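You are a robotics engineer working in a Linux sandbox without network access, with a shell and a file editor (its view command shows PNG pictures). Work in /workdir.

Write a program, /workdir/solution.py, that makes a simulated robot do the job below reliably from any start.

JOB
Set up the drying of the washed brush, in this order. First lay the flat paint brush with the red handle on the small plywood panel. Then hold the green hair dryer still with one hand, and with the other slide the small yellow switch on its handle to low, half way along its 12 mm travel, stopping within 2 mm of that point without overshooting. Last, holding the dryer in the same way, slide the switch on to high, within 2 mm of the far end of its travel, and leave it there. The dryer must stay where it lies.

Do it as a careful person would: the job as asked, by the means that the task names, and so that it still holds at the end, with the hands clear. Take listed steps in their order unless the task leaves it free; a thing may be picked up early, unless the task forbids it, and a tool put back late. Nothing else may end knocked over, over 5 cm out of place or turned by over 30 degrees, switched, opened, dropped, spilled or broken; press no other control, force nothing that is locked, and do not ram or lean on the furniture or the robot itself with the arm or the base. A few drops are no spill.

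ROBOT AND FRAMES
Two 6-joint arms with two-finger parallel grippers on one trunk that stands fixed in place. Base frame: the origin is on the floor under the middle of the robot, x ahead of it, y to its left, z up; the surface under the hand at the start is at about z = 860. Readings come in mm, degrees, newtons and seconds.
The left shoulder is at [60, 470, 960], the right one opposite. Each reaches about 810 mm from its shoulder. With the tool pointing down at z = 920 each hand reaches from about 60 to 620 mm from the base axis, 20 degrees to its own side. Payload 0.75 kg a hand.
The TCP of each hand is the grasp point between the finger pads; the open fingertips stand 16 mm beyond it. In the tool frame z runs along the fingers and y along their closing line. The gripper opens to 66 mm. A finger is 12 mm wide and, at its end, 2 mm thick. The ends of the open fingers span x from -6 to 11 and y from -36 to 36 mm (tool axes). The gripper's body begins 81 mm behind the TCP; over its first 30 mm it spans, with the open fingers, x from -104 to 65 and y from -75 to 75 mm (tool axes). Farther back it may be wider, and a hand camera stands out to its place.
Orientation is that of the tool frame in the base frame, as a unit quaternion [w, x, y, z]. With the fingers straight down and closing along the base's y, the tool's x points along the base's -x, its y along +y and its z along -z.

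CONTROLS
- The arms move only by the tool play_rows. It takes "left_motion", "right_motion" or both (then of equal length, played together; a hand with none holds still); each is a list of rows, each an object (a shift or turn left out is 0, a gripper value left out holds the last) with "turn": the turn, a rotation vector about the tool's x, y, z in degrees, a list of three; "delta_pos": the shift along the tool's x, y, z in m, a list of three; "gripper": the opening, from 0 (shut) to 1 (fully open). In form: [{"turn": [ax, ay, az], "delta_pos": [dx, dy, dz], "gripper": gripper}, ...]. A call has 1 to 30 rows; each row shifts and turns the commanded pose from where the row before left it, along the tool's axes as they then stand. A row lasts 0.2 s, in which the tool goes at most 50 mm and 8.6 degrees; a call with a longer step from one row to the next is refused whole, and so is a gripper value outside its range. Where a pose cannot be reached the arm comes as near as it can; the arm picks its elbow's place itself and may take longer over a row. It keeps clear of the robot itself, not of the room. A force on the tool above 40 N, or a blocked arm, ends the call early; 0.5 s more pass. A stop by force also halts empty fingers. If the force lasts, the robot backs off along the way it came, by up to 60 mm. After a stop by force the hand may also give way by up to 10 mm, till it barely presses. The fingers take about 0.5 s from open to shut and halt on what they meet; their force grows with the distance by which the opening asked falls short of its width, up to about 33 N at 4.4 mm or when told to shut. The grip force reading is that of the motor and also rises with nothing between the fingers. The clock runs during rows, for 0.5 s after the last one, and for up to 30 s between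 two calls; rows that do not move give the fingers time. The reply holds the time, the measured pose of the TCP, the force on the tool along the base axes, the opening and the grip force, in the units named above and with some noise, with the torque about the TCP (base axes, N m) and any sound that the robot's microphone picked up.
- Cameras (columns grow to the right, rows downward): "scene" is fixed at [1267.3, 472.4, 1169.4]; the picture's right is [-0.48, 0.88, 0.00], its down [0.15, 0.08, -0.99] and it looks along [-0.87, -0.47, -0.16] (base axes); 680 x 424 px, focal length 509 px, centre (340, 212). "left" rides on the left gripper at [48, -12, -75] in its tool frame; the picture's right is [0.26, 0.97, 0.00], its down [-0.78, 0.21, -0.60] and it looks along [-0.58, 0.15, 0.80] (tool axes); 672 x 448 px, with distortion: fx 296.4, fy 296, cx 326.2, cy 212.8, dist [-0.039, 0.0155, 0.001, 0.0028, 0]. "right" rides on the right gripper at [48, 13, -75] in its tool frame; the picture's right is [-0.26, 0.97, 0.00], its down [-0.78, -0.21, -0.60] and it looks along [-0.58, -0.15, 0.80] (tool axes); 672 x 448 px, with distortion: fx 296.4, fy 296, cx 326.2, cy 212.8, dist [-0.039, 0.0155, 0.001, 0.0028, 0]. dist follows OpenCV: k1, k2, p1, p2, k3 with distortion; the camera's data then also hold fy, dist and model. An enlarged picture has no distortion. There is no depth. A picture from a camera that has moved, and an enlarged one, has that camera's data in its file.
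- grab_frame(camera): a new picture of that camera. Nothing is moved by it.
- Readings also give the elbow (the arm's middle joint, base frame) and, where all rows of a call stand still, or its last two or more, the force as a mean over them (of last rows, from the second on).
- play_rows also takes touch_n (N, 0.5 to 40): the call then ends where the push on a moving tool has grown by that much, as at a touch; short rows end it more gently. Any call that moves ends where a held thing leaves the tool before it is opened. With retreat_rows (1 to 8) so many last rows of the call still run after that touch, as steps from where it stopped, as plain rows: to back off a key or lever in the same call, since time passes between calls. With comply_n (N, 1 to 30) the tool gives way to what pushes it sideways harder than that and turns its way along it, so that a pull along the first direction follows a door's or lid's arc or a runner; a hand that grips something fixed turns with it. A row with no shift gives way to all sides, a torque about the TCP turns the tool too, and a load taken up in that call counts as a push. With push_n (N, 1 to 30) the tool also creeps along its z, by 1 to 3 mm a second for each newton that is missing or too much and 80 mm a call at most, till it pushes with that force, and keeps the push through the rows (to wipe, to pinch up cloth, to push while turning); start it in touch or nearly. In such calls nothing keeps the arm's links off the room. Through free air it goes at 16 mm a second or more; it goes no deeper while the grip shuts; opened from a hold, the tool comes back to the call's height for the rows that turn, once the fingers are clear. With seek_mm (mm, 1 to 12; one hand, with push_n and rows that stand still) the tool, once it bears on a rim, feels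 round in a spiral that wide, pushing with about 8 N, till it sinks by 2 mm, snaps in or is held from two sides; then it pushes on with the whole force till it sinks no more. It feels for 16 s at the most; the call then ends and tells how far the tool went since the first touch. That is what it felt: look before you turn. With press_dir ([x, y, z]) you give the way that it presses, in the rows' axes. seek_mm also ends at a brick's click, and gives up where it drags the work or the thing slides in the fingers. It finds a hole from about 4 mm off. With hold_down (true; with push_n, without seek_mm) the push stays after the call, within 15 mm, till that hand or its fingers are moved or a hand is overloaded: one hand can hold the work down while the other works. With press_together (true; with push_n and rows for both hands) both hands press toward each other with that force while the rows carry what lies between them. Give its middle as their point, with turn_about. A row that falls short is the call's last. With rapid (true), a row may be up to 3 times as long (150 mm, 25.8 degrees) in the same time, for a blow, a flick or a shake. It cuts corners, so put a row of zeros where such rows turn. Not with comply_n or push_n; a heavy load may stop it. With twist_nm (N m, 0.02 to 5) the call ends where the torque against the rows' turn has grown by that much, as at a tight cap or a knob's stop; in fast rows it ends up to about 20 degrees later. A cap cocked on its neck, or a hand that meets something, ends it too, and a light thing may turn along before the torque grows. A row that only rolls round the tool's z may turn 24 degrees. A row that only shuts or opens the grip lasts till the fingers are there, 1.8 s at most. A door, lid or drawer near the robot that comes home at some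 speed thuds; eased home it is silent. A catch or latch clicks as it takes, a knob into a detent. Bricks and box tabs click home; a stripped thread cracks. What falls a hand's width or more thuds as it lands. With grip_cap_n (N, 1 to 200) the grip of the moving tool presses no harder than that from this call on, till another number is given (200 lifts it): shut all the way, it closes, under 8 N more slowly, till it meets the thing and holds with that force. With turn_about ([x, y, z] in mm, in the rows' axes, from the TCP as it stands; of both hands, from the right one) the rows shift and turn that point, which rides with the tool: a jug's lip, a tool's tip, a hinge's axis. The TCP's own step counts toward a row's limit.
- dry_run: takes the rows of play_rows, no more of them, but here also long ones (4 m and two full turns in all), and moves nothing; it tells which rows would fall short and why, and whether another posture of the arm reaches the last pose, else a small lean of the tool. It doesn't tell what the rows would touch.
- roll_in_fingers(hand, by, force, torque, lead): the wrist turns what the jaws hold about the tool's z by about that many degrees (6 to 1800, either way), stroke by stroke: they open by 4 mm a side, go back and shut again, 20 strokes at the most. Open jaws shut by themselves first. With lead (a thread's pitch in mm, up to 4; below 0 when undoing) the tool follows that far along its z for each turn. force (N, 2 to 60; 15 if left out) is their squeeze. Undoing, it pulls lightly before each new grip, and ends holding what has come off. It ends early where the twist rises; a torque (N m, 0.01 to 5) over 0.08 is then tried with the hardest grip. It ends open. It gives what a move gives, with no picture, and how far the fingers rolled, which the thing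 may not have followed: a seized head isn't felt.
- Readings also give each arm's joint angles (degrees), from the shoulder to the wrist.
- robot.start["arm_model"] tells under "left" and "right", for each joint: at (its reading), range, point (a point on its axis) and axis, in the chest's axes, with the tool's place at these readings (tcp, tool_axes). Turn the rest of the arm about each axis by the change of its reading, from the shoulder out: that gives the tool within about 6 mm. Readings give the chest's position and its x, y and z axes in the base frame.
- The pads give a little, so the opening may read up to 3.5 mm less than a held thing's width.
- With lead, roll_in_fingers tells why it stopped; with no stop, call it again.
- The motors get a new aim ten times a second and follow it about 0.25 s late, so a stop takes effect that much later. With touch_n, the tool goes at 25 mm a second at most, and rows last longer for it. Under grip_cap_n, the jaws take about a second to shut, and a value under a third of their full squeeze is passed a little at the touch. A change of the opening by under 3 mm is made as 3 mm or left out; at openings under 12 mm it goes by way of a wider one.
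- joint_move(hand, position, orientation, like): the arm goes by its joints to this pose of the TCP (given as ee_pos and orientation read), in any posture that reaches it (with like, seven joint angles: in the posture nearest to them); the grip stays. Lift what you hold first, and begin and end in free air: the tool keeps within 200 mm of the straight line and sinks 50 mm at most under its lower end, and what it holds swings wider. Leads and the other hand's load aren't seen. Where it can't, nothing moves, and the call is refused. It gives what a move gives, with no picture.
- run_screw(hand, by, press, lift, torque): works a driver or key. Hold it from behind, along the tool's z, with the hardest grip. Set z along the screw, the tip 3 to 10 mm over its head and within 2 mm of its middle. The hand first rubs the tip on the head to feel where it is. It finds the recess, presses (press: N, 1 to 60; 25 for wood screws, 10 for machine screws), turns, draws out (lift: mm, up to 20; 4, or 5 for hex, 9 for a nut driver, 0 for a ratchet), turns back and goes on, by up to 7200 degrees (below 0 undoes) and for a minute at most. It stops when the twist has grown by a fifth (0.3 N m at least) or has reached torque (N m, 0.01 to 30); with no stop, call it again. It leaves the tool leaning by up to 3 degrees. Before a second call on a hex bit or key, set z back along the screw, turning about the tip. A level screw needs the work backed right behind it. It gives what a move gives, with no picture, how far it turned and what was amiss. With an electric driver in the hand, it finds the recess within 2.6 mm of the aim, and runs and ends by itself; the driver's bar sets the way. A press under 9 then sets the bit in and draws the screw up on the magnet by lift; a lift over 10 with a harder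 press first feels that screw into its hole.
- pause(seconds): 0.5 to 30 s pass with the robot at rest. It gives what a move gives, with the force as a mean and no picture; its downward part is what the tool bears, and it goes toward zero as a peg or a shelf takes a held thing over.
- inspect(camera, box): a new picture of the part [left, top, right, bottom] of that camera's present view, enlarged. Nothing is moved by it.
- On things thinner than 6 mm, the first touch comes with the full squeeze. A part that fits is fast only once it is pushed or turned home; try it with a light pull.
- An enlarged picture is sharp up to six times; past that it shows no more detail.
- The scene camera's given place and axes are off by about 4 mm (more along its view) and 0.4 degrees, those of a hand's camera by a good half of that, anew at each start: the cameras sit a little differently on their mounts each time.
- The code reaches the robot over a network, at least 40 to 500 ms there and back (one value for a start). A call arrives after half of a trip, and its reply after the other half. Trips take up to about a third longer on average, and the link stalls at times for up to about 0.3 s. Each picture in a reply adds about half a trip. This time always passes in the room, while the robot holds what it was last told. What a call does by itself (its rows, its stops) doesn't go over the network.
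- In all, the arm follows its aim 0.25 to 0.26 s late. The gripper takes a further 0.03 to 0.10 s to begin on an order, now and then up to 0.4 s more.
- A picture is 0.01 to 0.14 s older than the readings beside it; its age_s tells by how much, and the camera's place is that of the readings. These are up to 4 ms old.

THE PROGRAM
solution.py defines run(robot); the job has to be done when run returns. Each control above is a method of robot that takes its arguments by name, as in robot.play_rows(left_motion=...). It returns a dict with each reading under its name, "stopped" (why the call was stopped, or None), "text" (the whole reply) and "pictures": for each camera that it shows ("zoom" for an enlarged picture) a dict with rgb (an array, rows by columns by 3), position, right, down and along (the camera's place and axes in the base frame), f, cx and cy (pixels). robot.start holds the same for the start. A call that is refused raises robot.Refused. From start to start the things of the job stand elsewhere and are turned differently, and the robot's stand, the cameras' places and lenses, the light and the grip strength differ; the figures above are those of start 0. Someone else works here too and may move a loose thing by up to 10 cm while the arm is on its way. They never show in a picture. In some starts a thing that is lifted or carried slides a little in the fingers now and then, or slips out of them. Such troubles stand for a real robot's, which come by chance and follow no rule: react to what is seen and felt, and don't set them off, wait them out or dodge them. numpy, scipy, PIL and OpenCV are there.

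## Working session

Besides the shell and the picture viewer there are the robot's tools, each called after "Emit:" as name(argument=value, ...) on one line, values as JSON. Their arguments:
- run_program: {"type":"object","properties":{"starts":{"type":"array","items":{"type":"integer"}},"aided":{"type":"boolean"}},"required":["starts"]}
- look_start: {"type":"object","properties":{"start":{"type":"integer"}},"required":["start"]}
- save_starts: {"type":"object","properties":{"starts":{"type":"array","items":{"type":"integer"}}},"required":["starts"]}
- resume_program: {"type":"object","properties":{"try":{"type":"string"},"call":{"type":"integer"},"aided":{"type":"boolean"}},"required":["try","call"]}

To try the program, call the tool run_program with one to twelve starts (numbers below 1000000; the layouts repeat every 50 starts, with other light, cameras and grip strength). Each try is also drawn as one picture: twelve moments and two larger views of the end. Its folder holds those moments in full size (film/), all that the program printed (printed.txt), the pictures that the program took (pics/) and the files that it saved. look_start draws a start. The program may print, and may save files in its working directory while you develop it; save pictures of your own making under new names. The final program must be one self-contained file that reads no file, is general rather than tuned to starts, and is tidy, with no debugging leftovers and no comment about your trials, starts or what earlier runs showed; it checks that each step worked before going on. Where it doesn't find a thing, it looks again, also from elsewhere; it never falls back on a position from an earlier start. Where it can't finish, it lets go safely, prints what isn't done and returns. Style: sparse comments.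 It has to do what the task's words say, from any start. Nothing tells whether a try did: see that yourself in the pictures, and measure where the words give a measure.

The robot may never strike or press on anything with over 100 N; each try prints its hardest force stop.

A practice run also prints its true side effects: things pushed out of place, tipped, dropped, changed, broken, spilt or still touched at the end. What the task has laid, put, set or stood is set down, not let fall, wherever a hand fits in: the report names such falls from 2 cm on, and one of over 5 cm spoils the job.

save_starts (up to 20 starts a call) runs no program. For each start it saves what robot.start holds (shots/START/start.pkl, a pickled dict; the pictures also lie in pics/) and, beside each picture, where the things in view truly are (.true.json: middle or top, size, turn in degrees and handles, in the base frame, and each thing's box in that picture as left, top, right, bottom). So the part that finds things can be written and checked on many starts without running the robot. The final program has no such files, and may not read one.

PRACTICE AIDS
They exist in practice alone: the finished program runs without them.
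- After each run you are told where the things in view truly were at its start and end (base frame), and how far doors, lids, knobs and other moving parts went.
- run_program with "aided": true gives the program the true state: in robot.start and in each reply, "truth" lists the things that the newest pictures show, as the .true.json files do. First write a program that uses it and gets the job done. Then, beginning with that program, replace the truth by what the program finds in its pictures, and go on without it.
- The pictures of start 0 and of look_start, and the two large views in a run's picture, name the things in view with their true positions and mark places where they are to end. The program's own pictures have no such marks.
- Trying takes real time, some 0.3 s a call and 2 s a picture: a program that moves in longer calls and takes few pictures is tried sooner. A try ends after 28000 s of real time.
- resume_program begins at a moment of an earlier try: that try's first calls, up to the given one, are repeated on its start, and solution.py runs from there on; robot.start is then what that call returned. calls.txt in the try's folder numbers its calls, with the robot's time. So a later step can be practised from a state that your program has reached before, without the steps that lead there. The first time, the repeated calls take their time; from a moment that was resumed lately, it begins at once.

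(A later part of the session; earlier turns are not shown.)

```bash
cd /workdir; cat src/c_vision.py src/d_arm.py
```

```text
# ---------------------------------------------------------------- pictures

def ramp(value, low, high):
    return np.clip((value - low) / (high - low), 0, 1).astype(np.float32)


def white_of(rgb):
    """The colour of the table's paper: the bright pixels, less those as yellow as the panel."""
    pixels = cv2.blur(rgb, (5, 5))[::3, ::3].reshape(-1, 3).astype(float) + 1
    pixels = pixels[(np.log(pixels[:, 1] / pixels[:, 2]) < 0.3) & (pixels.max(1) < 250)]
    return np.median(pixels[pixels[:, 1] >= np.percentile(pixels[:, 1], 75)], axis=0)


class View:
    """A picture without distortion, with its camera and a map of how well each pixel fits each colour."""

    def __init__(self, picture, white, camera=None):
        rgb, self.f, self.centre = picture['rgb'], picture['f'], np.array([picture['cx'], picture['cy']])
        if 'dist' in picture:
            lens = np.array([[self.f, 0, picture['cx']], [0, picture['fy'], picture['cy']], [0, 0, 1]])
            plain = np.array([[self.f, 0, picture['cx']], [0, self.f, picture['cy']], [0, 0, 1]])
            maps = cv2.initUndistortRectifyMap(lens, np.array(picture['dist'], float), None, plain, rgb.shape[1::-1], cv2.CV_32FC1)
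            rgb = cv2.remap(rgb, *maps, cv2.INTER_CUBIC, borderMode=cv2.BORDER_REPLICATE)
        axes = np.column_stack([picture['right'], picture['down'], picture['along']])
        self.camera = camera or Pose(picture['position'], Rotation.from_matrix(axes).as_matrix())
        self.size = np.array(rgb.shape[1::-1])
        self.sharp = cv2.GaussianBlur(rgb.astype(np.float32), (0, 0), 0.6)
        soft = cv2.GaussianBlur(rgb.astype(np.float32), (0, 0), 1.1) / white.astype(np.float32)
        r, g, b = cv2.split(np.log(soft + 0.03))
        self.light = soft[..., 1]
        green, lit = ramp(g - r, 0.01, 0.11), ramp(soft.max(2), 0.06, 0.12)
        red = ramp(r - g, 0.25, 0.65) * ramp(g - b, 0.45, 0.3)
        self.colour = {'green': green * lit, 'plate': 1 - green, 'yellow': ramp(g - b, 0.15, 0.55), 'red': red * lit,
                       'wood': ramp(g - b, 0.08, 0.28) * ramp(r - g, 0.04, 0.14) * lit * (1 - red),
                       'bristle': ramp(self.light, 0.5, 0.2), 'finger': ramp(self.light, 0.6, 0.3)}
        self.hidden = np.zeros(rgb.shape[:2], np.uint8)

    def project(self, points):
        local = self.camera.inv(points)
        return local[..., :2] / np.maximum(local[..., 2:], 1) * self.f + self.centre

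    def on_plane(self, uv, z):
        ray = self.camera.R @ np.r_[(uv - self.centre) / self.f, 1]
        return self.camera.p + ray * (z - self.camera.p[2]) / min(ray[2], -1e-3)

    def hull(self, points):
        points = points[self.camera.inv(points)[:, 2] > 8]
        if len(points) < 3:
            return points[:0], np.zeros((0, 2))
        uv = self.project(points)
        order = cv2.convexHull(uv.astype(np.float32), returnPoints=False)[:, 0]
        return points[order], uv[order]

    def paint(self, clouds, scale=1.0):
        mask = np.zeros((self.size[::-1] * scale).astype(int), np.uint8)
        for points in clouds:
            uv = self.hull(points)[1]
            if len(uv) > 2:
                cv2.fillConvexPoly(mask, np.clip(uv * scale * 8, -2e5, 2e5).astype(np.int32), 1, shift=3)
        return mask

    def hide(self, clouds, margin):
        self.hidden |= cv2.dilate(self.paint(clouds), np.ones((2 * margin + 1,) * 2, np.uint8))

    def hide_balls(self, balls):
        for (u, v), depth, r in zip(self.project(balls[:, :3]), self.camera.inv(balls[:, :3])[:, 2], balls[:, 3]):
            if depth > r + 10:
                cv2.circle(self.hidden, (int(u), int(v)), int(self.f * (r + 3) / depth), 1, -1)

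    def box(self, points, margin):
        uv = self.project(points)
        low, high = uv.min(0), uv.max(0)
        size = self.size * np.clip(max((high - low + 2 * margin) / self.size), 1 / 6, 1)
        corner = np.clip((low + high - size) / 2, 0, self.size - size)
        return [int(v) for v in (*corner, *(corner + size))]


def sample(image, uv):
    uv = uv.astype(np.float32)
    return cv2.remap(image, uv[..., 0], uv[..., 1], cv2.INTER_LINEAR, borderMode=cv2.BORDER_REPLICATE)


def within(polygon, uv):
    if len(polygon) < 3:
        return np.zeros(len(uv), bool)
    edge, rel = np.roll(polygon, -1, 0) - polygon, uv[:, None] - polygon
    return (edge[:, 0] * rel[..., 1] - edge[:, 1] * rel[..., 0] >= 0).all(1)


def placed(shape, pose, slide=0.0):
    return [pose(points + slide * Y * (colour == 'yellow')) for colour, _, points in shape]


def outline(view, shape, pose, slide):
    """Per part, the points of its outline that ought to show, and the outline's normals in the picture."""
    hulls = [view.hull(points) for points in placed(shape, pose, slide)]
    for k, ((colour, layer, _), (corners, uv)) in enumerate(zip(shape, hulls)):
        if colour not in view.colour or len(uv) < 3:
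            continue
        edge = np.roll(uv, -1, 0) - uv
        length = np.linalg.norm(edge, axis=1) + 1e-9
        ends = np.cumsum(length)
        at = np.arange(0, ends[-1], np.clip(ends[-1] / 80, 2, 8))
        i = np.searchsorted(ends, at, 'right')
        share = (1 - (ends[i] - at) / length[i])[:, None]
        depth = view.camera.inv(corners)[:, 2:]
        j = (i + 1) % len(uv)
        share = share * depth[i] / (share * depth[i] + (1 - share) * depth[j])
        points = corners[i] + share * (corners[j] - corners[i])
        normals = np.c_[edge[i, 1], -edge[i, 0]] / length[i, None]
        pixels = view.project(points)
        keep = ((pixels > 4) & (pixels < view.size - 5)).all(1)
        keep[keep] = view.hidden[tuple(pixels[keep].round().astype(int).T[::-1])] == 0
        for m, (_, other_layer, _) in enumerate(shape):
            if m != k and (other_layer >= layer or shape[m][0] == colour):
                keep[keep] = ~within(hulls[m][1], (pixels + 1.5 * normals)[keep])
        if keep.any():
            yield colour, points[keep], normals[keep]


def find_edges(view, colour, pixels, normals, reach):
    """How far along each normal the colour ends, and whether it does."""
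    steps = np.arange(-reach - 5, reach + 5.01, 0.5)
    lines = pixels[:, None] + steps[:, None] * normals[:, None]
    total = np.cumsum(sample(view.colour[colour], lines), axis=1)
    fall = (2 * total[:, 8:-8] - total[:, :-16] - total[:, 16:]) / 8
    best = np.argmax(fall * (1 - 0.3 * (steps[8:-8] / (reach + 1)) ** 2), axis=1)
    rows = np.arange(len(pixels))[:, None]
    near = best[:, None] + 8 + np.arange(-3, 6)
    contrast = np.linalg.norm(np.gradient(sample(view.sharp, lines), axis=1), axis=2)[rows, near]
    weight = np.maximum(contrast - 0.7 * contrast.max(1, keepdims=True), 0) + 1e-9
    offset = (steps[near] * weight).sum(1) / weight.sum(1)
    covered = sample(view.hidden, (pixels + offset[:, None] * normals)[:, None])[:, 0]
    return offset, (fall[rows[:, 0], best] > 0.4) & (covered == 0)


class Fit:
    """Fits a shape's pose, and the slide of its switch, to the edges in one or more views."""

    def __init__(self, views, shape, pose, prior, reaches, slide=0.0):
        self.pose, self.slide = pose, slide
        for reach in reaches:
            self.match(views, shape, reach)
            for _ in range(3):
                self.step(prior, reach)
        self.match(views, shape, reaches[-1])

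    def match(self, views, shape, reach):
        self.pairs, hits = [], {}
        for view in views:
            for colour, points, normals in outline(view, shape, self.pose, self.slide):
                pixels, per_mm = view.project(points), view.f / view.camera.inv(points)[:, 2].mean()
                offset, found = find_edges(view, colour, pixels, normals, int(np.clip(reach * per_mm, 2, 90)))
                hits.setdefault(colour, []).extend(found & (abs(offset) < 1.5 + 0.01 * math.sqrt(view.f) * per_mm ** 0.5 + 0.15 * per_mm))
                sliding = Y * (colour == 'yellow')
                own = self.pose.inv(points[found]) - self.slide * sliding
                self.pairs.append((view, own, sliding, normals[found], (pixels + offset[:, None] * normals)[found], per_mm,
                                   {'bristle': 0.8, 'red': 0.3, 'green': 0.2, 'wood': 0.4}.get(colour, 0.08)))
        self.count = {colour: int(np.sum(hit)) for colour, hit in hits.items()}
        self.share = {colour: float(np.mean(hit)) for colour, hit in hits.items()}

    def moved(self, x):
        return self.pose.twisted(x[:6]), self.slide + x[6]

    def step(self, prior, reach):
        def errors(x):
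            pose, slide = self.moved(x)
            misses = [((view.project(pose(own + slide * sliding)) - seen) * normals).sum(1) / math.hypot(0.5, rough * per_mm, 0.15 * reach * per_mm)
                      for view, own, sliding, normals, seen, per_mm, rough in self.pairs]
            return np.concatenate(misses + [prior(pose)])

        now = errors(np.zeros(7))
        slope = np.column_stack([(errors(0.01 * e) - now) / 0.01 for e in np.eye(7)])
        n = sum(len(pair[1]) for pair in self.pairs)
        weight = np.ones(len(now))
        weight[:n] = 0.3 / (1 + (now[:n] / 2) ** 2) ** 2
        normal = slope.T @ (slope * weight[:, None]) + np.eye(7) * 0.002
        self.pose, self.slide = self.moved(-np.linalg.solve(normal, slope.T @ (weight * now)))

    def shows(self, colour, count, share=0.6):
        return self.count.get(colour, 0) >= count and self.share[colour] >= share


class Thing:
    """A thing that lies on the table: its shape, main colour, height and slope, and how far it may rock to one side."""

    def __init__(self, name, shape, colour, height, slope=0.0, rock=0.0):
        self.name, self.shape, self.colour, self.height, self.slope, self.rock = name, shape, colour, height, slope, rock
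        corners = np.vstack([points for _, _, points in shape])
        self.middle = (corners.min(0) + corners.max(0)) / 2
        self.pose = self.mark = None

    def lying(self, x, y, yaw):
        return Pose((x, y, TABLE + self.height), rot(Z, yaw) @ rot(X, self.slope) @ rot(Y, -self.rock / 2))

    def resting(self, pose):
        return self.lying(*pose.p[:2], heading(pose.R[:, 1]) - 90)

    def prior(self, tilt, height):
        def errors(pose):
            off = to_vector(self.resting(pose).R.T @ pose.R)
            return [off[0] / tilt, off[1] / math.hypot(tilt, self.rock / 2), (pose.p[2] - TABLE - self.height) / height]
        return errors

    def guesses(self, view):
        """Rough poses, best first, from the overlap of the shape with patches of its colour."""
        mask = ((view.colour[self.colour] > 0.6) & (view.hidden == 0)).astype(np.uint8)
        mask = cv2.morphologyEx(mask, cv2.MORPH_OPEN, np.ones((3, 3), np.uint8))
        count, labels, stats, centres = cv2.connectedComponentsWithStats(cv2.dilate(mask, np.ones((7, 7), np.uint8)))
        clouds = [points[::max(1, len(points) // 50) | 1] for colour, _, points in self.shape if colour == self.colour]
        middle = np.vstack(clouds).mean(0)
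        spots = {k: view.on_plane(centres[k], self.lying(0, 0, 0)(middle)[2]) for k in range(1, count) if stats[k, 4] > 120}
        spots = {k: p for k, p in spots.items() if 120 < p[0] < 900 and abs(p[1]) < 850}
        mask = mask * np.isin(labels, list(spots))
        seen = cv2.resize(mask.astype(np.float32), None, fx=0.5, fy=0.5, interpolation=cv2.INTER_AREA)
        clear = view.hidden[::2, ::2] == 0

        def overlap(x):
            pose = self.lying(x[0], x[1], x[2])
            pose = pose.shifted(-(pose.R @ middle) * [1, 1, 0])
            drawn = (view.paint([pose(points) for points in clouds], 0.5) > 0) & clear
            both = seen[drawn].sum()
            return both / (seen.sum() + drawn.sum() - both + 1), pose

        def climb(x):
            best = overlap(x)
            for size in (24, 12, 6, 3):
                for _ in range(6):
                    steps = [sign * size * e for e in np.diag([1, 1, 0.7]) for sign in (1, -1)]
                    trial, step = max(((overlap(x + step), step) for step in steps), key=lambda t: t[0][0])
                    if trial[0] <= best[0]:
                        break
                    best, x = trial, x + step
            return best

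        found = sorted((climb(np.array([*spots[k][:2], yaw])) for k in sorted(spots, key=lambda k: -stats[k, 4])[:2]
                        for yaw in range(0, 360, 45)), key=lambda f: -f[0])
        if spots and self.pose:
            found.insert(0, climb(np.array([*self.pose(middle)[:2], self.pose.yaw])))
        least = max([0.2] + [0.7 * score for score, _ in found])
        found = [pose for score, pose in found if score > least]
        return [pose for i, pose in enumerate(found) if all(pose.gap(other)[1] > 15 for other in found[:i])][:4]

    def find(self, view, tilt, height):
        fits = [Fit([view], self.shape, pose, self.prior(tilt, height), (12, 8, 5, 3, 2)) for pose in self.guesses(view)]
        fits = [fit for fit in fits if fit.shows(self.colour, 25, 0.45)]
        return max(fits, key=lambda fit: sum(fit.count.values()), default=None)


def near(pose, mm, degrees):
    return lambda other: np.r_[(other.p - pose.p) / mm, to_vector(pose.R.T @ other.R) / degrees]


def brush_gaps(points):
    """How far points in the brush's frame lie outside its outline."""
    x, y = points[..., 0], points[..., 1]
    return np.maximum(abs(x) - 110, abs(y) - np.interp(x, (-110, -85, -29, 17), (8, 15.5, 10, 25.5)))


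def find_cord(view, brush, dryer):
    """The thin dark line on the table round the brush, in the brush's frame, with the stretch that lies across it."""
    x, y = np.meshgrid(np.arange(-260, 261, 2.0), np.arange(-200, 201, 2.0))
    plane = np.dstack([x, y, 0 * x])
    uv = view.project(brush(plane))
    own = cv2.dilate(sample(view.paint(placed(BRUSH, brush)), uv), np.ones((3, 3), np.uint8)) > 0
    covered = own | (sample(view.hidden | view.paint(placed(DRYER, dryer)), uv) > 0) | ((uv < 0) | (uv > view.size)).any(2)
    light = sample(view.light, uv)
    light[own] = np.median(light[~covered])
    ground = cv2.morphologyEx(light, cv2.MORPH_CLOSE, cv2.getStructuringElement(cv2.MORPH_ELLIPSE, (9, 9)))
    dark = (light < 0.45 * ground) & (ground > 0.3) & ~covered
    _, labels, stats, _ = cv2.connectedComponentsWithStats(dark.astype(np.uint8))
    cord = plane[dark & (stats[:, 2:4].max(1) > 9)[labels]]
    close = cord[brush_gaps(cord) < 12][::3]
    across = [close[:, None] + share * (close - close[:, None]) for share in (0.2, 0.35, 0.5)]
    across = np.unique(np.reshape(across, (-1, 3)) // 2 * 2, axis=0)
    return np.vstack([cord, across[brush_gaps(across) < 0], 1000 * Y])


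# ---------------------------------------------------------------- arms

UPPER_ARM, FOREARM, HAND = math.hypot(60, 300), 300.0, 200.0
ELBOW_OFFSET = math.degrees(math.atan2(60, 300))
LOWEST, HIGHEST = np.array([-170, -100, 18, -170, -100, -170]), np.array([170, 69, 170, 170, 122, 170])
OPEN = 66.0
DOWN = rot(X, 180)
FINGER_BALLS = 8
STILL = {'delta_pos': [0, 0, 0]}


class Link:
    """The robot, with its newest readings."""

    def __init__(self, robot):
        self.robot, self.last = robot, robot.start

    def call(self, name, **arguments):
        try:
            reply = getattr(self.robot, name)(**arguments)
        except self.robot.Refused as refusal:
            raise Failed(f'{name} was refused: {refusal}')
        if 'left_ee_pos' in reply:
            self.last = reply
        return reply

    def picture(self, camera, box=None):
        if box is None:
            return self.call('grab_frame', camera=camera)['pictures'][camera]
        return self.call('inspect', camera=camera, box=box)['pictures']['zoom']


class Arm:
    """Poses and joints are true ones: the readings plus joint offsets that are learnt from what the camera sees."""

    def __init__(self, link, name):
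        self.link, self.name = link, name
        self.side = 1 if name == 'left' else -1
        self.shoulder = np.array(link.last['chest position']) + [60, 470 * self.side, 0]
        self.offsets = np.zeros(6)
        self.aim = self.reading
        picture = link.last['pictures'][name]
        self.white = white_of(picture['rgb'])
        self.wide = View(picture, self.white)
        self.lens = self.reading.inv @ self.wide.camera
        self.backdrop, self.calibrated = 0 * picture['rgb'], False
        self.calibrate(picture)
        self.other = None
        self.held = None

    def read(self, key):
        return self.link.last[f'{self.name}_{key}']

    @property
    def reading(self):
        return Pose(self.read('ee_pos'), Rotation.from_quat(np.roll(self.read('orientation'), -1)).as_matrix())

    @property
    def joints(self):
        return np.delete(self.read('joint angles'), 2) * [-self.side, 1, 1, -self.side, 1, -self.side] + self.offsets

    @property
    def pose(self):
        return self.tool(self.joints) @ self.tool(self.joints - self.offsets).inv @ self.reading

    @property
    def width(self):
        return self.read('gripper_width')

    def links(self, q):
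        base = rot(Z, q[0])
        elbow = self.shoulder + UPPER_ARM * (base @ rot(Y, q[1] + ELBOW_OFFSET))[:, 2]
        forearm = base @ rot(Y, q[1] + q[2])
        wrist = elbow + FOREARM * forearm[:, 2]
        R = forearm @ rot(Z, q[3]) @ rot(Y, q[4]) @ rot(Z, q[5])
        return elbow, wrist, Pose(wrist + HAND * R[:, 2], R)

    def tool(self, q):
        return self.links(q)[2]

    def balls(self, q=None, width=None, held=None):
        """The arm's balls, the fingers' first, and those of the brush if its pose in the hand is given."""
        elbow, wrist, tool = self.links(self.joints if q is None else q)
        half = (self.width if width is None else width) / 2
        own = [(x, side * (half + y), z, r) for x, y, z, r in ((3.5, 1.5, 11, 6), (3, 5, -3, 9), (2, 9, -22, 14), (2, 15, -50, 22))
               for side in (1, -1)] + [(54, -12 * self.side, -84, 21)]
        forearm = np.c_[np.linspace(wrist, elbow, 6)[1:], np.full(5, 38)]
        load = [moved_balls(tool @ held, BRUSH_BALLS)] if held else []
        return np.vstack([moved_balls(tool, np.vstack([own, HAND_BALLS])), forearm] + load)

    def solve(self, pose, roll=0.0):
        """Joint angles for a pose with the elbow up and the forearm's roll near the given one; None out of reach."""
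        w = pose.back(HAND).p - self.shoulder
        d = np.linalg.norm(w)
        if not 100 < d < UPPER_ARM + FOREARM:
            return None
        lean = math.degrees(math.atan2(math.hypot(w[0], w[1]), w[2]))
        a = math.degrees(math.acos((UPPER_ARM ** 2 + d * d - FOREARM ** 2) / (2 * UPPER_ARM * d)))
        b = math.degrees(math.acos((FOREARM ** 2 + d * d - UPPER_ARM ** 2) / (2 * FOREARM * d)))
        M = (rot(Z, heading(w)) @ rot(Y, lean + b)).T @ pose.R
        wrist = [heading(M[:2, 2]), math.degrees(math.acos(min(1, max(-1, M[2, 2])))), heading((-M[2, 0], M[2, 1]))]
        if abs(wrap(wrist[0] - roll)) > 120:
            wrist = [wrap(wrist[0] + 180), -wrist[1], wrap(wrist[2] + 180)]
        return np.array([heading(w), lean - a - ELBOW_OFFSET, a + b + ELBOW_OFFSET, *wrist])

    def postures(self, poses):
        """Joint angles for poses that follow one another; None unless all are within reach and limits."""
        found = []
        for pose in poses:
            q = self.solve(pose, found[-1][3] if found else 0)
            if q is None or (q - self.offsets < LOWEST).any() or (q - self.offsets > HIGHEST).any():
                return None
            if found and abs(q - found[-1]).max() > 60:
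                return None
            found.append(q)
        return found

    def strain(self, q):
        """Grows near the joints' ends, with the arm stretched out and with the wrist straight."""
        return float(np.maximum([40 - q[2], q[1] - 60, 25 - abs(q[4]), q[4] - 112, abs(q[5]) - 160], 0).sum()) / 10

    def slope(self, pose):
        """How a pose that rides with the tool shifts and turns with each joint."""
        q = self.joints
        return np.column_stack([pose.twist(self.tool(q + 0.1 * e) @ self.tool(q).inv @ pose) / 0.1 for e in np.eye(6)])

    def play(self, poses, pace=30, turn=8):
        """Leads the commanded pose through poses that are given as they would be read."""
        path = []
        for a, b in zip([self.aim] + poses, poses):
            n = math.ceil(max(*np.divide(a.gap(b), (pace, turn)), 1))
            path += [a.twisted(a.twist(b) * k / n) for k in range(1, n + 1)]
        for i in range(0, len(path), 30):
            part = path[i:i + 30]
            steps = [a.inv @ b for a, b in zip([self.aim] + part, part)]
            rows = [{'delta_pos': list(step.p / 1000), 'turn': list(to_vector(step.R))} for step in steps]
            stopped = self.send(rows)
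            if stopped:
                raise Failed(f'the {self.name} arm was stopped: {stopped}')
            self.aim = part[-1]

    def send(self, rows, **options):
        stopped = self.link.call('play_rows', **{self.name + '_motion': rows}, **options)['stopped']
        if stopped:
            self.aim = self.reading
        return stopped

    def follow(self, poses):
        to_reading = self.tool(self.joints - self.offsets) @ self.tool(self.joints).inv
        self.play([to_reading @ pose for pose in poses], 15, 4)

    def swing(self, postures):
        q0, path = self.solve(self.aim, self.joints[3]), []
        if q0 is None:
            q0 = self.joints - self.offsets
        for q1 in np.array(postures) - self.offsets:
            for n in itertools.count(1):
                part = [path[-1] if path else self.aim] + [self.tool(q) for q in np.linspace(q0, q1, n + 1)[1:]]
                if n > 90 or all(np.less(a.gap(b), (30, 8)).all() for a, b in zip(part, part[1:])):
                    break
            q0, path = q1, path + part[1:]
        self.play(path + path[-1:])

    def nudge(self, shift, turn=(0, 0, 0), pace=15):
        self.play([self.aim.twisted(np.r_[shift, turn])], pace, 4)

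    def settle(self, goal, mm, tries=15):
        """Adds to the command what the tool lacks of the goal; at last without the shoulder, which moves in jerks."""
        for _ in range(tries):
            miss = self.pose.twist(goal)
            far, turned = self.pose.gap(goal)
            if far < mm and turned < 2.5:
                return
            if not np.less(self.aim.gap(self.reading), (40, 8)).all():
                self.play([self.reading])
                break
            if far < 4.5 and turned < 2.5:
                weight = np.array([1, 1, 1, 0.5, 0.5, 0.5])
                slope = self.slope(self.pose) * weight[:, None] * [1, 0, 1, 1, 1, 1]
                turns = np.linalg.solve(slope.T @ slope + 0.2 * np.eye(6), slope.T @ (weight * miss))
                self.play([self.aim @ self.tool(self.joints).inv @ self.tool(self.joints + turns)])
            else:
                self.nudge(0.8 * miss[:3], 0.8 * miss[3:])
        if np.linalg.norm(self.pose.p - goal.p) > mm + 3:
            raise Failed(f'the {self.name} hand does not get to its place')

    def lower(self, goal, force, beyond):
        """Comes down from some way above the goal till the push has grown by the force; tells whether it did."""
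        free, before = [], self.pose.p[2]
        for _ in range(50):
            miss, push = self.pose.twist(goal), self.read('force')[2]
            moving, before = before - self.pose.p[2] > 1, self.pose.p[2]
            if moving:
                free.append(push)
            if push > 28 or (miss[2] > -14 and free and push > np.median(free[-4:]) + force):
                return True
            if miss[2] > beyond:
                break
            miss *= 0.6 * moving * np.array([1, 1, 0, 1, 1, 1])
            self.nudge(miss[:3] - np.clip((before - goal.p[2] - 6) / 3, 2, 8) * Z, miss[3:])
        return False

    def jaws(self, mm, force=200):
        self.send([{'gripper': mm / OPEN}, STILL, STILL, STILL], grip_cap_n=force)

    def see(self, around=None):
        """The hand camera's view, enlarged on some points if these are given."""
        box = None
        if around is not None:
            self.wide.camera = self.pose @ self.lens
            box = self.wide.box(around, 6)
        picture = self.link.picture(self.name, box)
        if box is None:
            self.calibrate(picture)
        view = View(picture, self.white, self.pose @ self.lens)
        view.hide(placed(fingers(self.width, 62), self.pose), int(1 + view.f / 100))
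        view.hide_balls(self.other.balls())
        return view

    def calibrate(self, picture):
        """Finds how the camera sits on its mount from the open fingertips, against the brightest of all backgrounds."""
        if self.calibrated or self.width < OPEN - 0.5:
            return
        self.backdrop = np.maximum(self.backdrop, picture['rgb'])
        view = View({**picture, 'rgb': self.backdrop}, self.white, self.lens)
        pose = Pose()
        for reaches in ((8, 5, 3), (2, 1, 1)):
            view.hidden = view.paint(placed(fingers(OPEN, 62, 22), pose))
            fit = Fit([view], fingers(OPEN), pose, near(Pose(), 4, 0.05), reaches)
            pose = fit.pose
        if fit.shows('finger', 30, 0.5):
            self.lens = self.lens.shifted(-pose.p)
        self.calibrated = fit.shows('finger', 60, 0.9)
```

```bash
cd /workdir; cat src/e_room.py src/f_brush.py
```

```text
# ---------------------------------------------------------------- finding things and moving among them

class Robot:
    def __init__(self, robot):
        self.link = Link(robot)
        self.left, self.right = Arm(self.link, 'left'), Arm(self.link, 'right')
        self.left.other, self.right.other = self.right, self.left
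        self.white = white_of(robot.start['pictures']['scene']['rgb'])
        self.brush = Thing('brush', BRUSH, 'red', 8)
        self.panel = Thing('panel', PANEL, 'wood', 18)
        self.dryer = Thing('dryer', DRYER, 'green', 47, DRYER_SLOPE, 8.6)
        self.doubt = np.diag([1.3, 1.2, 1.5, 3, 2.2, 2] * 2 + [0] * 6) ** 2  # of both arms' joint offsets and a thing's pose

    def dryer_balls(self):
        return moved_balls(self.dryer.pose, DRYER_BALLS)

    def room(self, balls, touching=()):
        """The least gap between an arm's balls and the room; the fingers may touch what is named."""
        gaps = {'table': balls[:, 2] - balls[:, 3] - TABLE,
                'far corner': box_gaps(balls, Pose(), (560, 390, 0), (2000, 2000, TABLE + 200))}
        if self.dryer.pose:
            gaps['dryer'] = ball_gaps(balls, self.dryer_balls())
        if self.panel.pose:
            gaps['panel'] = box_gaps(balls, self.panel.pose, (-125, -100, -18), (125, 100, 17))
        return min(gap[FINGER_BALLS * (name in touching):].min() for name, gap in gaps.items())

    def go(self, arm, goal):
        """Swings to a posture, raising the arm on the way as far as it takes to keep clear."""
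        others = arm.other.balls(held=arm.other.held)

        def gap(q):
            balls = arm.balls(q, held=arm.held)
            return min(self.room(balls), ball_gaps(balls, others).min())

        start, routes = arm.joints, []
        ends = gap(start), gap(goal)
        for first, last in sorted(itertools.product((0, 4, 8, 14, 22, 32), repeat=2), key=sum):
            route = [start, start - first * np.eye(6)[1], goal - last * np.eye(6)[1], goal]
            path = np.vstack([np.linspace(a, b, 2 + int(abs(a - b).max() / 5)) for a, b in zip(route, route[1:])])
            away = [abs(path - end).max(1) for end in (start, goal)]
            need = np.minimum(35, np.minimum(ends[0] + 1.5 * away[0], ends[1] + 1.5 * away[1]))
            routes.append((min(gap(q) - least for q, least in zip(path, need)), route))
            if routes[-1][0] > -2:
                break
        spare, route = max(routes, key=lambda r: r[0])
        if spare < -20:
            raise Failed(f'there is no clear way for the {arm.name} arm')
        arm.swing([q for q, before in zip(route[1:], route) if (q != before).any()])

    def park(self, arm):
        goal = arm.solve(Pose((330, 470 * arm.side, TABLE + 240), rot(Y, 180)))
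        if abs(arm.joints - goal)[:5].max() > 8:
            self.go(arm, np.r_[goal[:5], np.clip(arm.joints[5], -160, 160)])

    def calibrate(self, arm):
        """Rolls the hand on till both fingertips have shown against the bright table."""
        for roll in (30, -60, 90, -120, 150):
            if not arm.calibrated:
                self.go(arm, arm.joints + roll * np.eye(6)[5])
                arm.see()

    def withdraw(self, arm, width=OPEN):
        """Opens the hand and, if it is near anything, draws it back."""
        if arm.width < width - 1:
            arm.jaws(width)
        balls = arm.balls()
        if min(self.room(balls), ball_gaps(balls, arm.other.balls(held=arm.other.held)).min()) < 60:
            arm.nudge(-45 * arm.pose.R[:, 2] + 25 * Z)

    def hover(self, arm, point, distance, tried=()):
        """Brings the point into the part of the hand camera's picture that the fingers leave free."""
        ray, others, options = unit(arm.lens.R @ [0, -0.29, 1]), arm.other.balls(), []
        for lean, yaw in itertools.product((-20, 0, 15, 30, 45, 60), range(0, 360, 30)):
            R = rot(Z, heading(point - arm.shoulder)) @ rot(Y, -lean) @ rot(Z, yaw) @ DOWN
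            for q in arm.postures([Pose(point - R @ (arm.lens.p + distance * ray), R)]) or ():
                balls = arm.balls(q)
                if min(self.room(balls), ball_gaps(balls, others).min()) > 40 and all((R @ ray) @ way < 0.94 for way in tried):
                    options.append((arm.strain(q) + 6 * (R @ ray)[2] + abs(q - arm.joints).max() / 150, q, R @ ray))
        if not options:
            raise Failed(f'the {arm.name} hand has no view of {point.round()}')
        _, q, way = min(options, key=lambda option: option[0])
        self.go(arm, q)
        return way

    def overview(self):
        view = View(self.link.picture('scene'), self.white)
        for arm in (self.left, self.right):
            view.hide_balls(arm.balls())
        return view

    def spot(self, thing, view=None):
        """Finds a thing roughly: by the scene camera, or else by searching the table with the hands."""
        view = view or self.overview()
        fit = thing.find(view, 1, 6)
        thing.mark = fit and self.mark(view, thing, fit)
        for arm, y in itertools.product((self.right, self.left), (-50, 150, 350, 550)):
            if fit is None and not arm.held:
                self.park(arm.other)
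                self.hover(arm, np.array([470, y * arm.side, TABLE]), 380)
                fit = thing.find(arm.see(), 4, 20)
        if fit is None:
            raise Failed(f'the {thing.name} is not to be seen')
        thing.pose = thing.resting(fit.pose)

    def mark(self, view, thing, fit):
        return view.on_plane(view.project(fit.pose.p), TABLE + thing.height)

    def has_moved(self, thing):
        """Asks the scene camera whether a thing has moved since it last saw it, and follows it if so."""
        view = self.overview()
        fit = thing.find(view, 1, 6)
        if fit is None or thing.mark is None:
            return False
        shift = self.mark(view, thing, fit) - thing.mark
        if np.linalg.norm(shift) < 12:
            return False
        thing.pose, thing.mark = thing.resting(Pose(thing.pose.p + shift, fit.pose.R)), thing.mark + shift
        return True

    def look_at(self, arm, thing, distance):
        """Finds a thing with a hand camera, if need be from several sides; gives the view and the pose seen."""
        self.park(arm.other)
        tried = []
        for _ in range(3):
            tried.append(self.hover(arm, thing.pose(thing.middle), distance, tried))
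            view = arm.see()
            fit = thing.find(view, 3, 15)
            if fit and np.linalg.norm((fit.pose(thing.middle) - thing.pose(thing.middle))[:2]) < 45:
                return view, fit.pose
            if fit:
                thing.pose, tried = thing.resting(fit.pose), []
            else:
                self.spot(thing)
        raise Failed(f'the {arm.name} hand does not see the {thing.name}')

    def assume(self, thing, seen):
        """Forgets all about a thing's pose but that it rests on the table."""
        thing.pose = thing.resting(seen)
        axes = np.kron(np.eye(2), rot(Z, thing.pose.yaw)) * [100, 100, 2, 0.4, 0.4 + thing.rock / 2, 30]
        self.doubt[12:] = self.doubt[:, 12:] = 0
        self.doubt[12:, 12:] = axes @ axes.T

    def learn(self, arm, thing, seen):
        """Refines the joint offsets and the thing's pose from a sight of it, unless that is too far off."""
        slope = np.hstack([arm.slope(seen) * (arm is each) for each in (self.left, self.right)] + [-np.eye(6)])
        self.doubt[:12, :12] += 0.2 ** 2 * np.eye(12)
        weight = np.linalg.inv(slope @ self.doubt @ slope.T + np.diag([1.5, 1.5, 2, 0.8, 0.8, 0.8]) ** 2)
        miss, gain = seen.twist(thing.pose), self.doubt @ slope.T @ weight
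        if miss @ weight @ miss > 35:
            return False
        left, right, own = np.split(gain @ miss, 3)
        self.left.offsets, self.right.offsets = self.left.offsets + left, self.right.offsets + right
        thing.pose = thing.pose.twisted(own)
        self.doubt -= gain @ slope @ self.doubt
        return True

    def survey(self, thing, distance, *arms):
        """Finds where a thing rests, which also shows how far the hands are from their readings."""
        for k, arm in enumerate(arms):
            seen = self.look_at(arm, thing, distance)[1]
            if not (k and self.learn(arm, thing, seen)):
                self.assume(thing, seen)
                self.learn(arm, thing, seen)

    def look_round(self):
        view = self.overview()
        for thing in (self.dryer, self.panel):
            self.spot(thing, view)
        for arm in (self.left, self.right):
            self.calibrate(arm)
        self.survey(self.panel, 380, self.left)
        self.survey(self.dryer, 300, self.left, self.right)

    def track(self, arm, thing, seen, mm, degrees):
        """Refines the pose at which the hand sees a thing."""
        view, shifts = arm.see(), np.array([0 * X, X, -X, Y, -Y]) * 1.5 * mm
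        fits = [Fit([view], thing.shape, seen @ Pose(shift), near(seen, mm, degrees), (1.5 * mm, mm, 4, 2.5, 1.5)) for shift in shifts]
        fit = max(fits, key=lambda fit: sum(fit.count.values()) - fit.pose.gap(seen)[0] / mm)
        if not (fit.shows(thing.colour, 15) or fit.shows(thing.colour, 35, 0.45) or fit.shows('yellow', 15) and fit.shows('plate', 15)):
            raise Failed(f'the {thing.name} is not where the {arm.name} hand saw it')
        return fit.pose


# ---------------------------------------------------------------- the brush

ENDS = {'handle': (-76, 0, 30.3), 'ferrule': (36, 180, 50.5)}  # place along the brush, the camera's heading, width
LEANS = (25, 18, 32, 38, 10, 2, -10)


def brush_grip(end, lean):
    """The tool in the brush's frame, leaning away from the other end, with its fingertips level with the underside."""
    x, facing, _ = ENDS[end]
    R = rot(Z, facing) @ rot(Y, -lean) @ DOWN
    return Pose((x, 0, 5 * abs(R[2, 0]) - 8) - R @ (3.7, 0, 16), R)


def way_in(grip):
    """Two poses from which the camera sees the middle of the brush, and the grip itself."""
    return [grip @ Pose((25, 0, -90)), grip @ Pose((10, 0, -30)), grip]


def finger_gap(cord, end, opening):
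    """How far the cord keeps from the fingertips and the space between them."""
    return np.maximum(abs(cord[:, 0] - ENDS[end][0]) - 8, abs(cord[:, 1]) - opening / 2 - 2).min()


def way_out(end, grip, tipping, draw):
    """Poses that lift the brush, draw it back and tip it, with its free end kept low, so that a cord across it slides off."""
    x = ENDS[end][0]
    return [Pose((x + np.sign(x) * draw * share, 0, 45 + (110 + abs(x)) * math.sin(math.radians(tipping * share))),
                 rot(Y, -np.sign(x) * tipping * share)) @ Pose(-x * X) @ grip for share in np.linspace(0, 1, 5 if tipping else 1)]


class BrushJob:
    def __init__(self, robot):
        self.robot, self.brush, self.panel = robot, robot.brush, robot.panel
        self.left, self.right = robot.left, robot.right
        self.end, self.laid = None, False

    def run(self):
        for _ in range(10):
            try:
                if not (self.left.held or self.right.held):
                    self.pick()
                if self.right.held:
                    self.hand_over()
                self.set_down()
                self.check_laid()
                return
            except Failed as trouble:
                print(f'Brush: {trouble}.')
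                self.recover()
        raise Failed('the brush could not be brought to the panel')

    def recover(self):
        for arm in (self.left, self.right):
            if arm.width < 8:
                arm.held = None
            if not arm.held:
                with contextlib.suppress(Failed):
                    self.robot.withdraw(arm)
                    self.robot.park(arm)

    def give_up(self):
        """Puts a brush that is still held back where it lay, and takes the hands away."""
        self.recover()
        for arm in (self.left, self.right):
            with contextlib.suppress(Failed):
                if arm.held:
                    goal = self.brush.pose @ arm.held.inv
                    for q in arm.postures([goal.shifted(45 * Z)]) or ():
                        self.robot.go(arm, q)
                    self.release(arm, arm.pose.shifted((goal.p - arm.pose.p) * Z))

    def check_laid(self):
        view, panel = self.robot.look_at(self.left, self.panel, 380)
        self.panel.pose = self.brush.pose = self.panel.resting(panel)
        fit = self.brush.find(view, 2, 20)
        if fit is None or (abs(panel.inv(fit.pose([(-100, 0, 0), (100, 20, 0), (100, -20, 0)]))) > (128, 103, 35)).any():
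            raise Failed('the brush does not lie on the panel')
        self.laid = True

    def grips(self, arm, seen, cord):
        """Ways to take the brush, best first: the end, the grip, the opening, and the way out."""
        options, across = [], cord[brush_gaps(cord) < 2, 0]
        for end, (x, _, width) in ENDS.items():
            opening = np.clip(2 * finger_gap(cord, end, 0) - 8, width + 12, min(OPEN, width + 20))
            crowded = max(0, 4 - finger_gap(cord, end, opening)) / 2 + 10 * any(across * np.sign(x) > abs(x) - 8)
            tippings = {72: 0, 64: 0.7, 56: 2, 48: 5, 0: 20} if len(across) else {0: 0}
            for lean, turn, tipping, draw in itertools.product(LEANS, (0, -8, 8), tippings, (0, 80) if len(across) else (0,)):
                grip = brush_grip(end, lean).twisted([0, 0, 0, 0, 0, turn])
                out = way_out(end, grip, tipping, draw)
                postures = arm.postures([seen @ pose for pose in way_in(grip) + out])
                if postures is None:
                    continue
                gap = min(self.robot.room(arm.balls(q, opening, grip.inv if k > 2 else None), ('table', 'panel'))
                          for k, q in enumerate(postures))
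                if gap > 6:
                    cost = max(map(arm.strain, postures[:4])) + abs(lean - 22) / 8 + abs(turn) / 3 + max(0, 30 - gap) / 6
                    options.append((cost + tippings[tipping] + draw / 200 + crowded + (end == 'ferrule'), end, grip, opening, out))
        return [option[1:] for option in sorted(options, key=lambda option: option[0])]

    def pick(self):
        robot = self.robot
        robot.spot(self.brush)
        for arm in (self.left, self.right) if self.brush.pose.p[1] > -120 else (self.right,):
            view, seen = robot.look_at(arm, self.brush, 390)
            self.brush.pose = seen
            for end, grip, opening, out in self.grips(arm, seen, find_cord(view, seen, robot.dryer.pose))[:25]:
                if self.placings(grip.inv) if arm is self.left else self.meeting(end, grip.inv):
                    return self.lift(arm, end, grip, opening, out)
        raise Failed('neither hand has a way to take the brush')

    def lift(self, arm, end, grip, opening, out):
        robot, seen = self.robot, self.brush.pose
        robot.go(arm, arm.postures(way_in(seen @ grip))[0])
        for pose, mm in zip(way_in(grip), (8, 4)):
            arm.settle(seen @ pose, 3)
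            seen = robot.track(arm, self.brush, seen, mm, 1.5)
        if not np.less(seen.gap(self.brush.pose), (25, 10)).all():
            raise Failed('the brush has been moved')
        arm.jaws(opening)
        arm.settle((seen @ grip).shifted(28 * Z), 2.5)
        if arm.lower(seen @ grip, 6, 6):
            arm.nudge(6 * Z)
        self.take(arm, end, seen)
        arm.nudge(45 * Z, pace=10)
        if len(out) > 1:
            arm.follow([seen @ pose for pose in out])
            arm.nudge(25 * Z, pace=3)
        self.check(arm)

    def take(self, arm, end, seen):
        arm.jaws(0)
        if not -6 < arm.width - ENDS[end][2] < 3:
            raise Failed(f'the {arm.name} hand has missed the {end}')
        self.end, arm.held = end, arm.pose.inv @ seen

    def check(self, arm):
        if arm.width < 8:
            raise Failed(f'the brush has slipped out of the {arm.name} hand')

    def takings(self, end, brush, giving):
        """Ways for the left hand to take an end of the brush from the right one: cost, first posture and grip."""
        left, others = self.left, self.right.balls(giving, OPEN)
        for lean in (10, 16, 22, 28, 34, 42):
            grip = brush_grip(end, lean)
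            postures = left.postures(way_in(brush @ grip))
            if postures:
                balls = np.vstack([left.balls(q, OPEN) for q in postures])
                gap, apart = self.robot.room(balls), ball_gaps(balls, others).min()
                if gap > 5 and apart > 10:
                    tight = max(0, 40 - apart) / 6 + max(0, 25 - gap) / 2 + max(0, 65 - postures[0][2]) / 12
                    yield max(map(left.strain, postures)) + tight + abs(lean - 22) / 12, postures[0], grip

    def meeting(self, end, held):
        """The lowest good place for the left hand to take the other end: the postures of both arms, and that end."""
        other, options = next(name for name in ENDS if name != end), []
        for z in range(50, 160, 15):
            for x, y, turn in itertools.product((370, 420, 470), (-60, 0, 60, 120), (-20, 0, 20)):
                brush = Pose((x, y, TABLE + z), rot(Z, 90 + ENDS[end][1] + turn))
                giving = self.right.postures([brush @ held.inv, (brush @ held.inv).back(60)])
                if giving and self.robot.room(self.right.balls(giving[0], OPEN, held)) > 25:
                    cost = max(map(self.right.strain, giving)) + abs(x - 430) / 100 + z / 40
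                    options += [(cost + more, giving[0], taking, other) for more, taking, _ in self.takings(other, brush, giving[0])]
            best = min(options, key=lambda option: option[0], default=None)
            if best and best[0] < 2 + z / 40:
                break
        return best and best[1:]

    def hand_over(self):
        robot, left, right = self.robot, self.left, self.right
        plan = self.meeting(self.end, right.held)
        if plan is None:
            raise Failed('there is no place for the hands to meet')
        giving, taking, end = plan
        robot.go(right, giving)
        right.settle(right.tool(giving), 5)
        self.check(right)
        robot.go(left, taking)
        seen = robot.track(left, self.brush, right.pose @ right.held, 12, 3)
        right.held = right.pose.inv @ seen
        options = list(self.takings(end, seen, right.joints))
        if not options:
            raise Failed('the left hand cannot reach the brush')
        grip = min(options, key=lambda option: option[0])[2]
        for pose in way_in(grip)[:2]:
            left.settle(seen @ pose, 3)
            seen = robot.track(left, self.brush, seen, 5, 2)
        self.check(right)
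        left.settle((seen @ grip).back(-2), 1.5)
        self.take(left, end, seen)
        right.held = None
        robot.withdraw(right)
        robot.park(right)
        self.check(left)

    def placings(self, held):
        """Poses of the left hand that lay the brush in the middle of the panel, best first."""
        options = []
        for facing, turn in itertools.product((0, 180), range(-36, 37, 12)):
            goal = self.panel.pose @ Pose(8 * Z, rot(Z, facing + turn)) @ held.inv
            postures = self.left.postures([goal.shifted(45 * Z), goal, goal.back(70)])
            if postures:
                gap = min(self.robot.room(self.left.balls(q, OPEN), ('panel',)) for q in postures)
                if gap > 8:
                    cost = max(map(self.left.strain, postures)) + abs(turn) / 20 + max(0, 35 - gap) / 6
                    options.append((cost + abs(postures[0] - self.left.joints).max() / 150, goal, postures[0]))
        return sorted(options, key=lambda option: option[0])

    def set_down(self):
        robot, arm = self.robot, self.left
        for _ in range(3):
            options = self.placings(arm.held)
            if not options:
                raise Failed('the left hand cannot reach the panel')
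            _, goal, start = options[0]
            robot.go(arm, start)
            self.check(arm)
            if not robot.has_moved(self.panel):
                break
        arm.settle(goal.shifted(40 * Z), 5)
        self.release(arm, goal)

    def release(self, arm, goal):
        arm.lower(goal, 6, 15)
        arm.nudge(5 * Z)
        arm.held = None
        self.robot.withdraw(arm)
        self.robot.park(arm)
```

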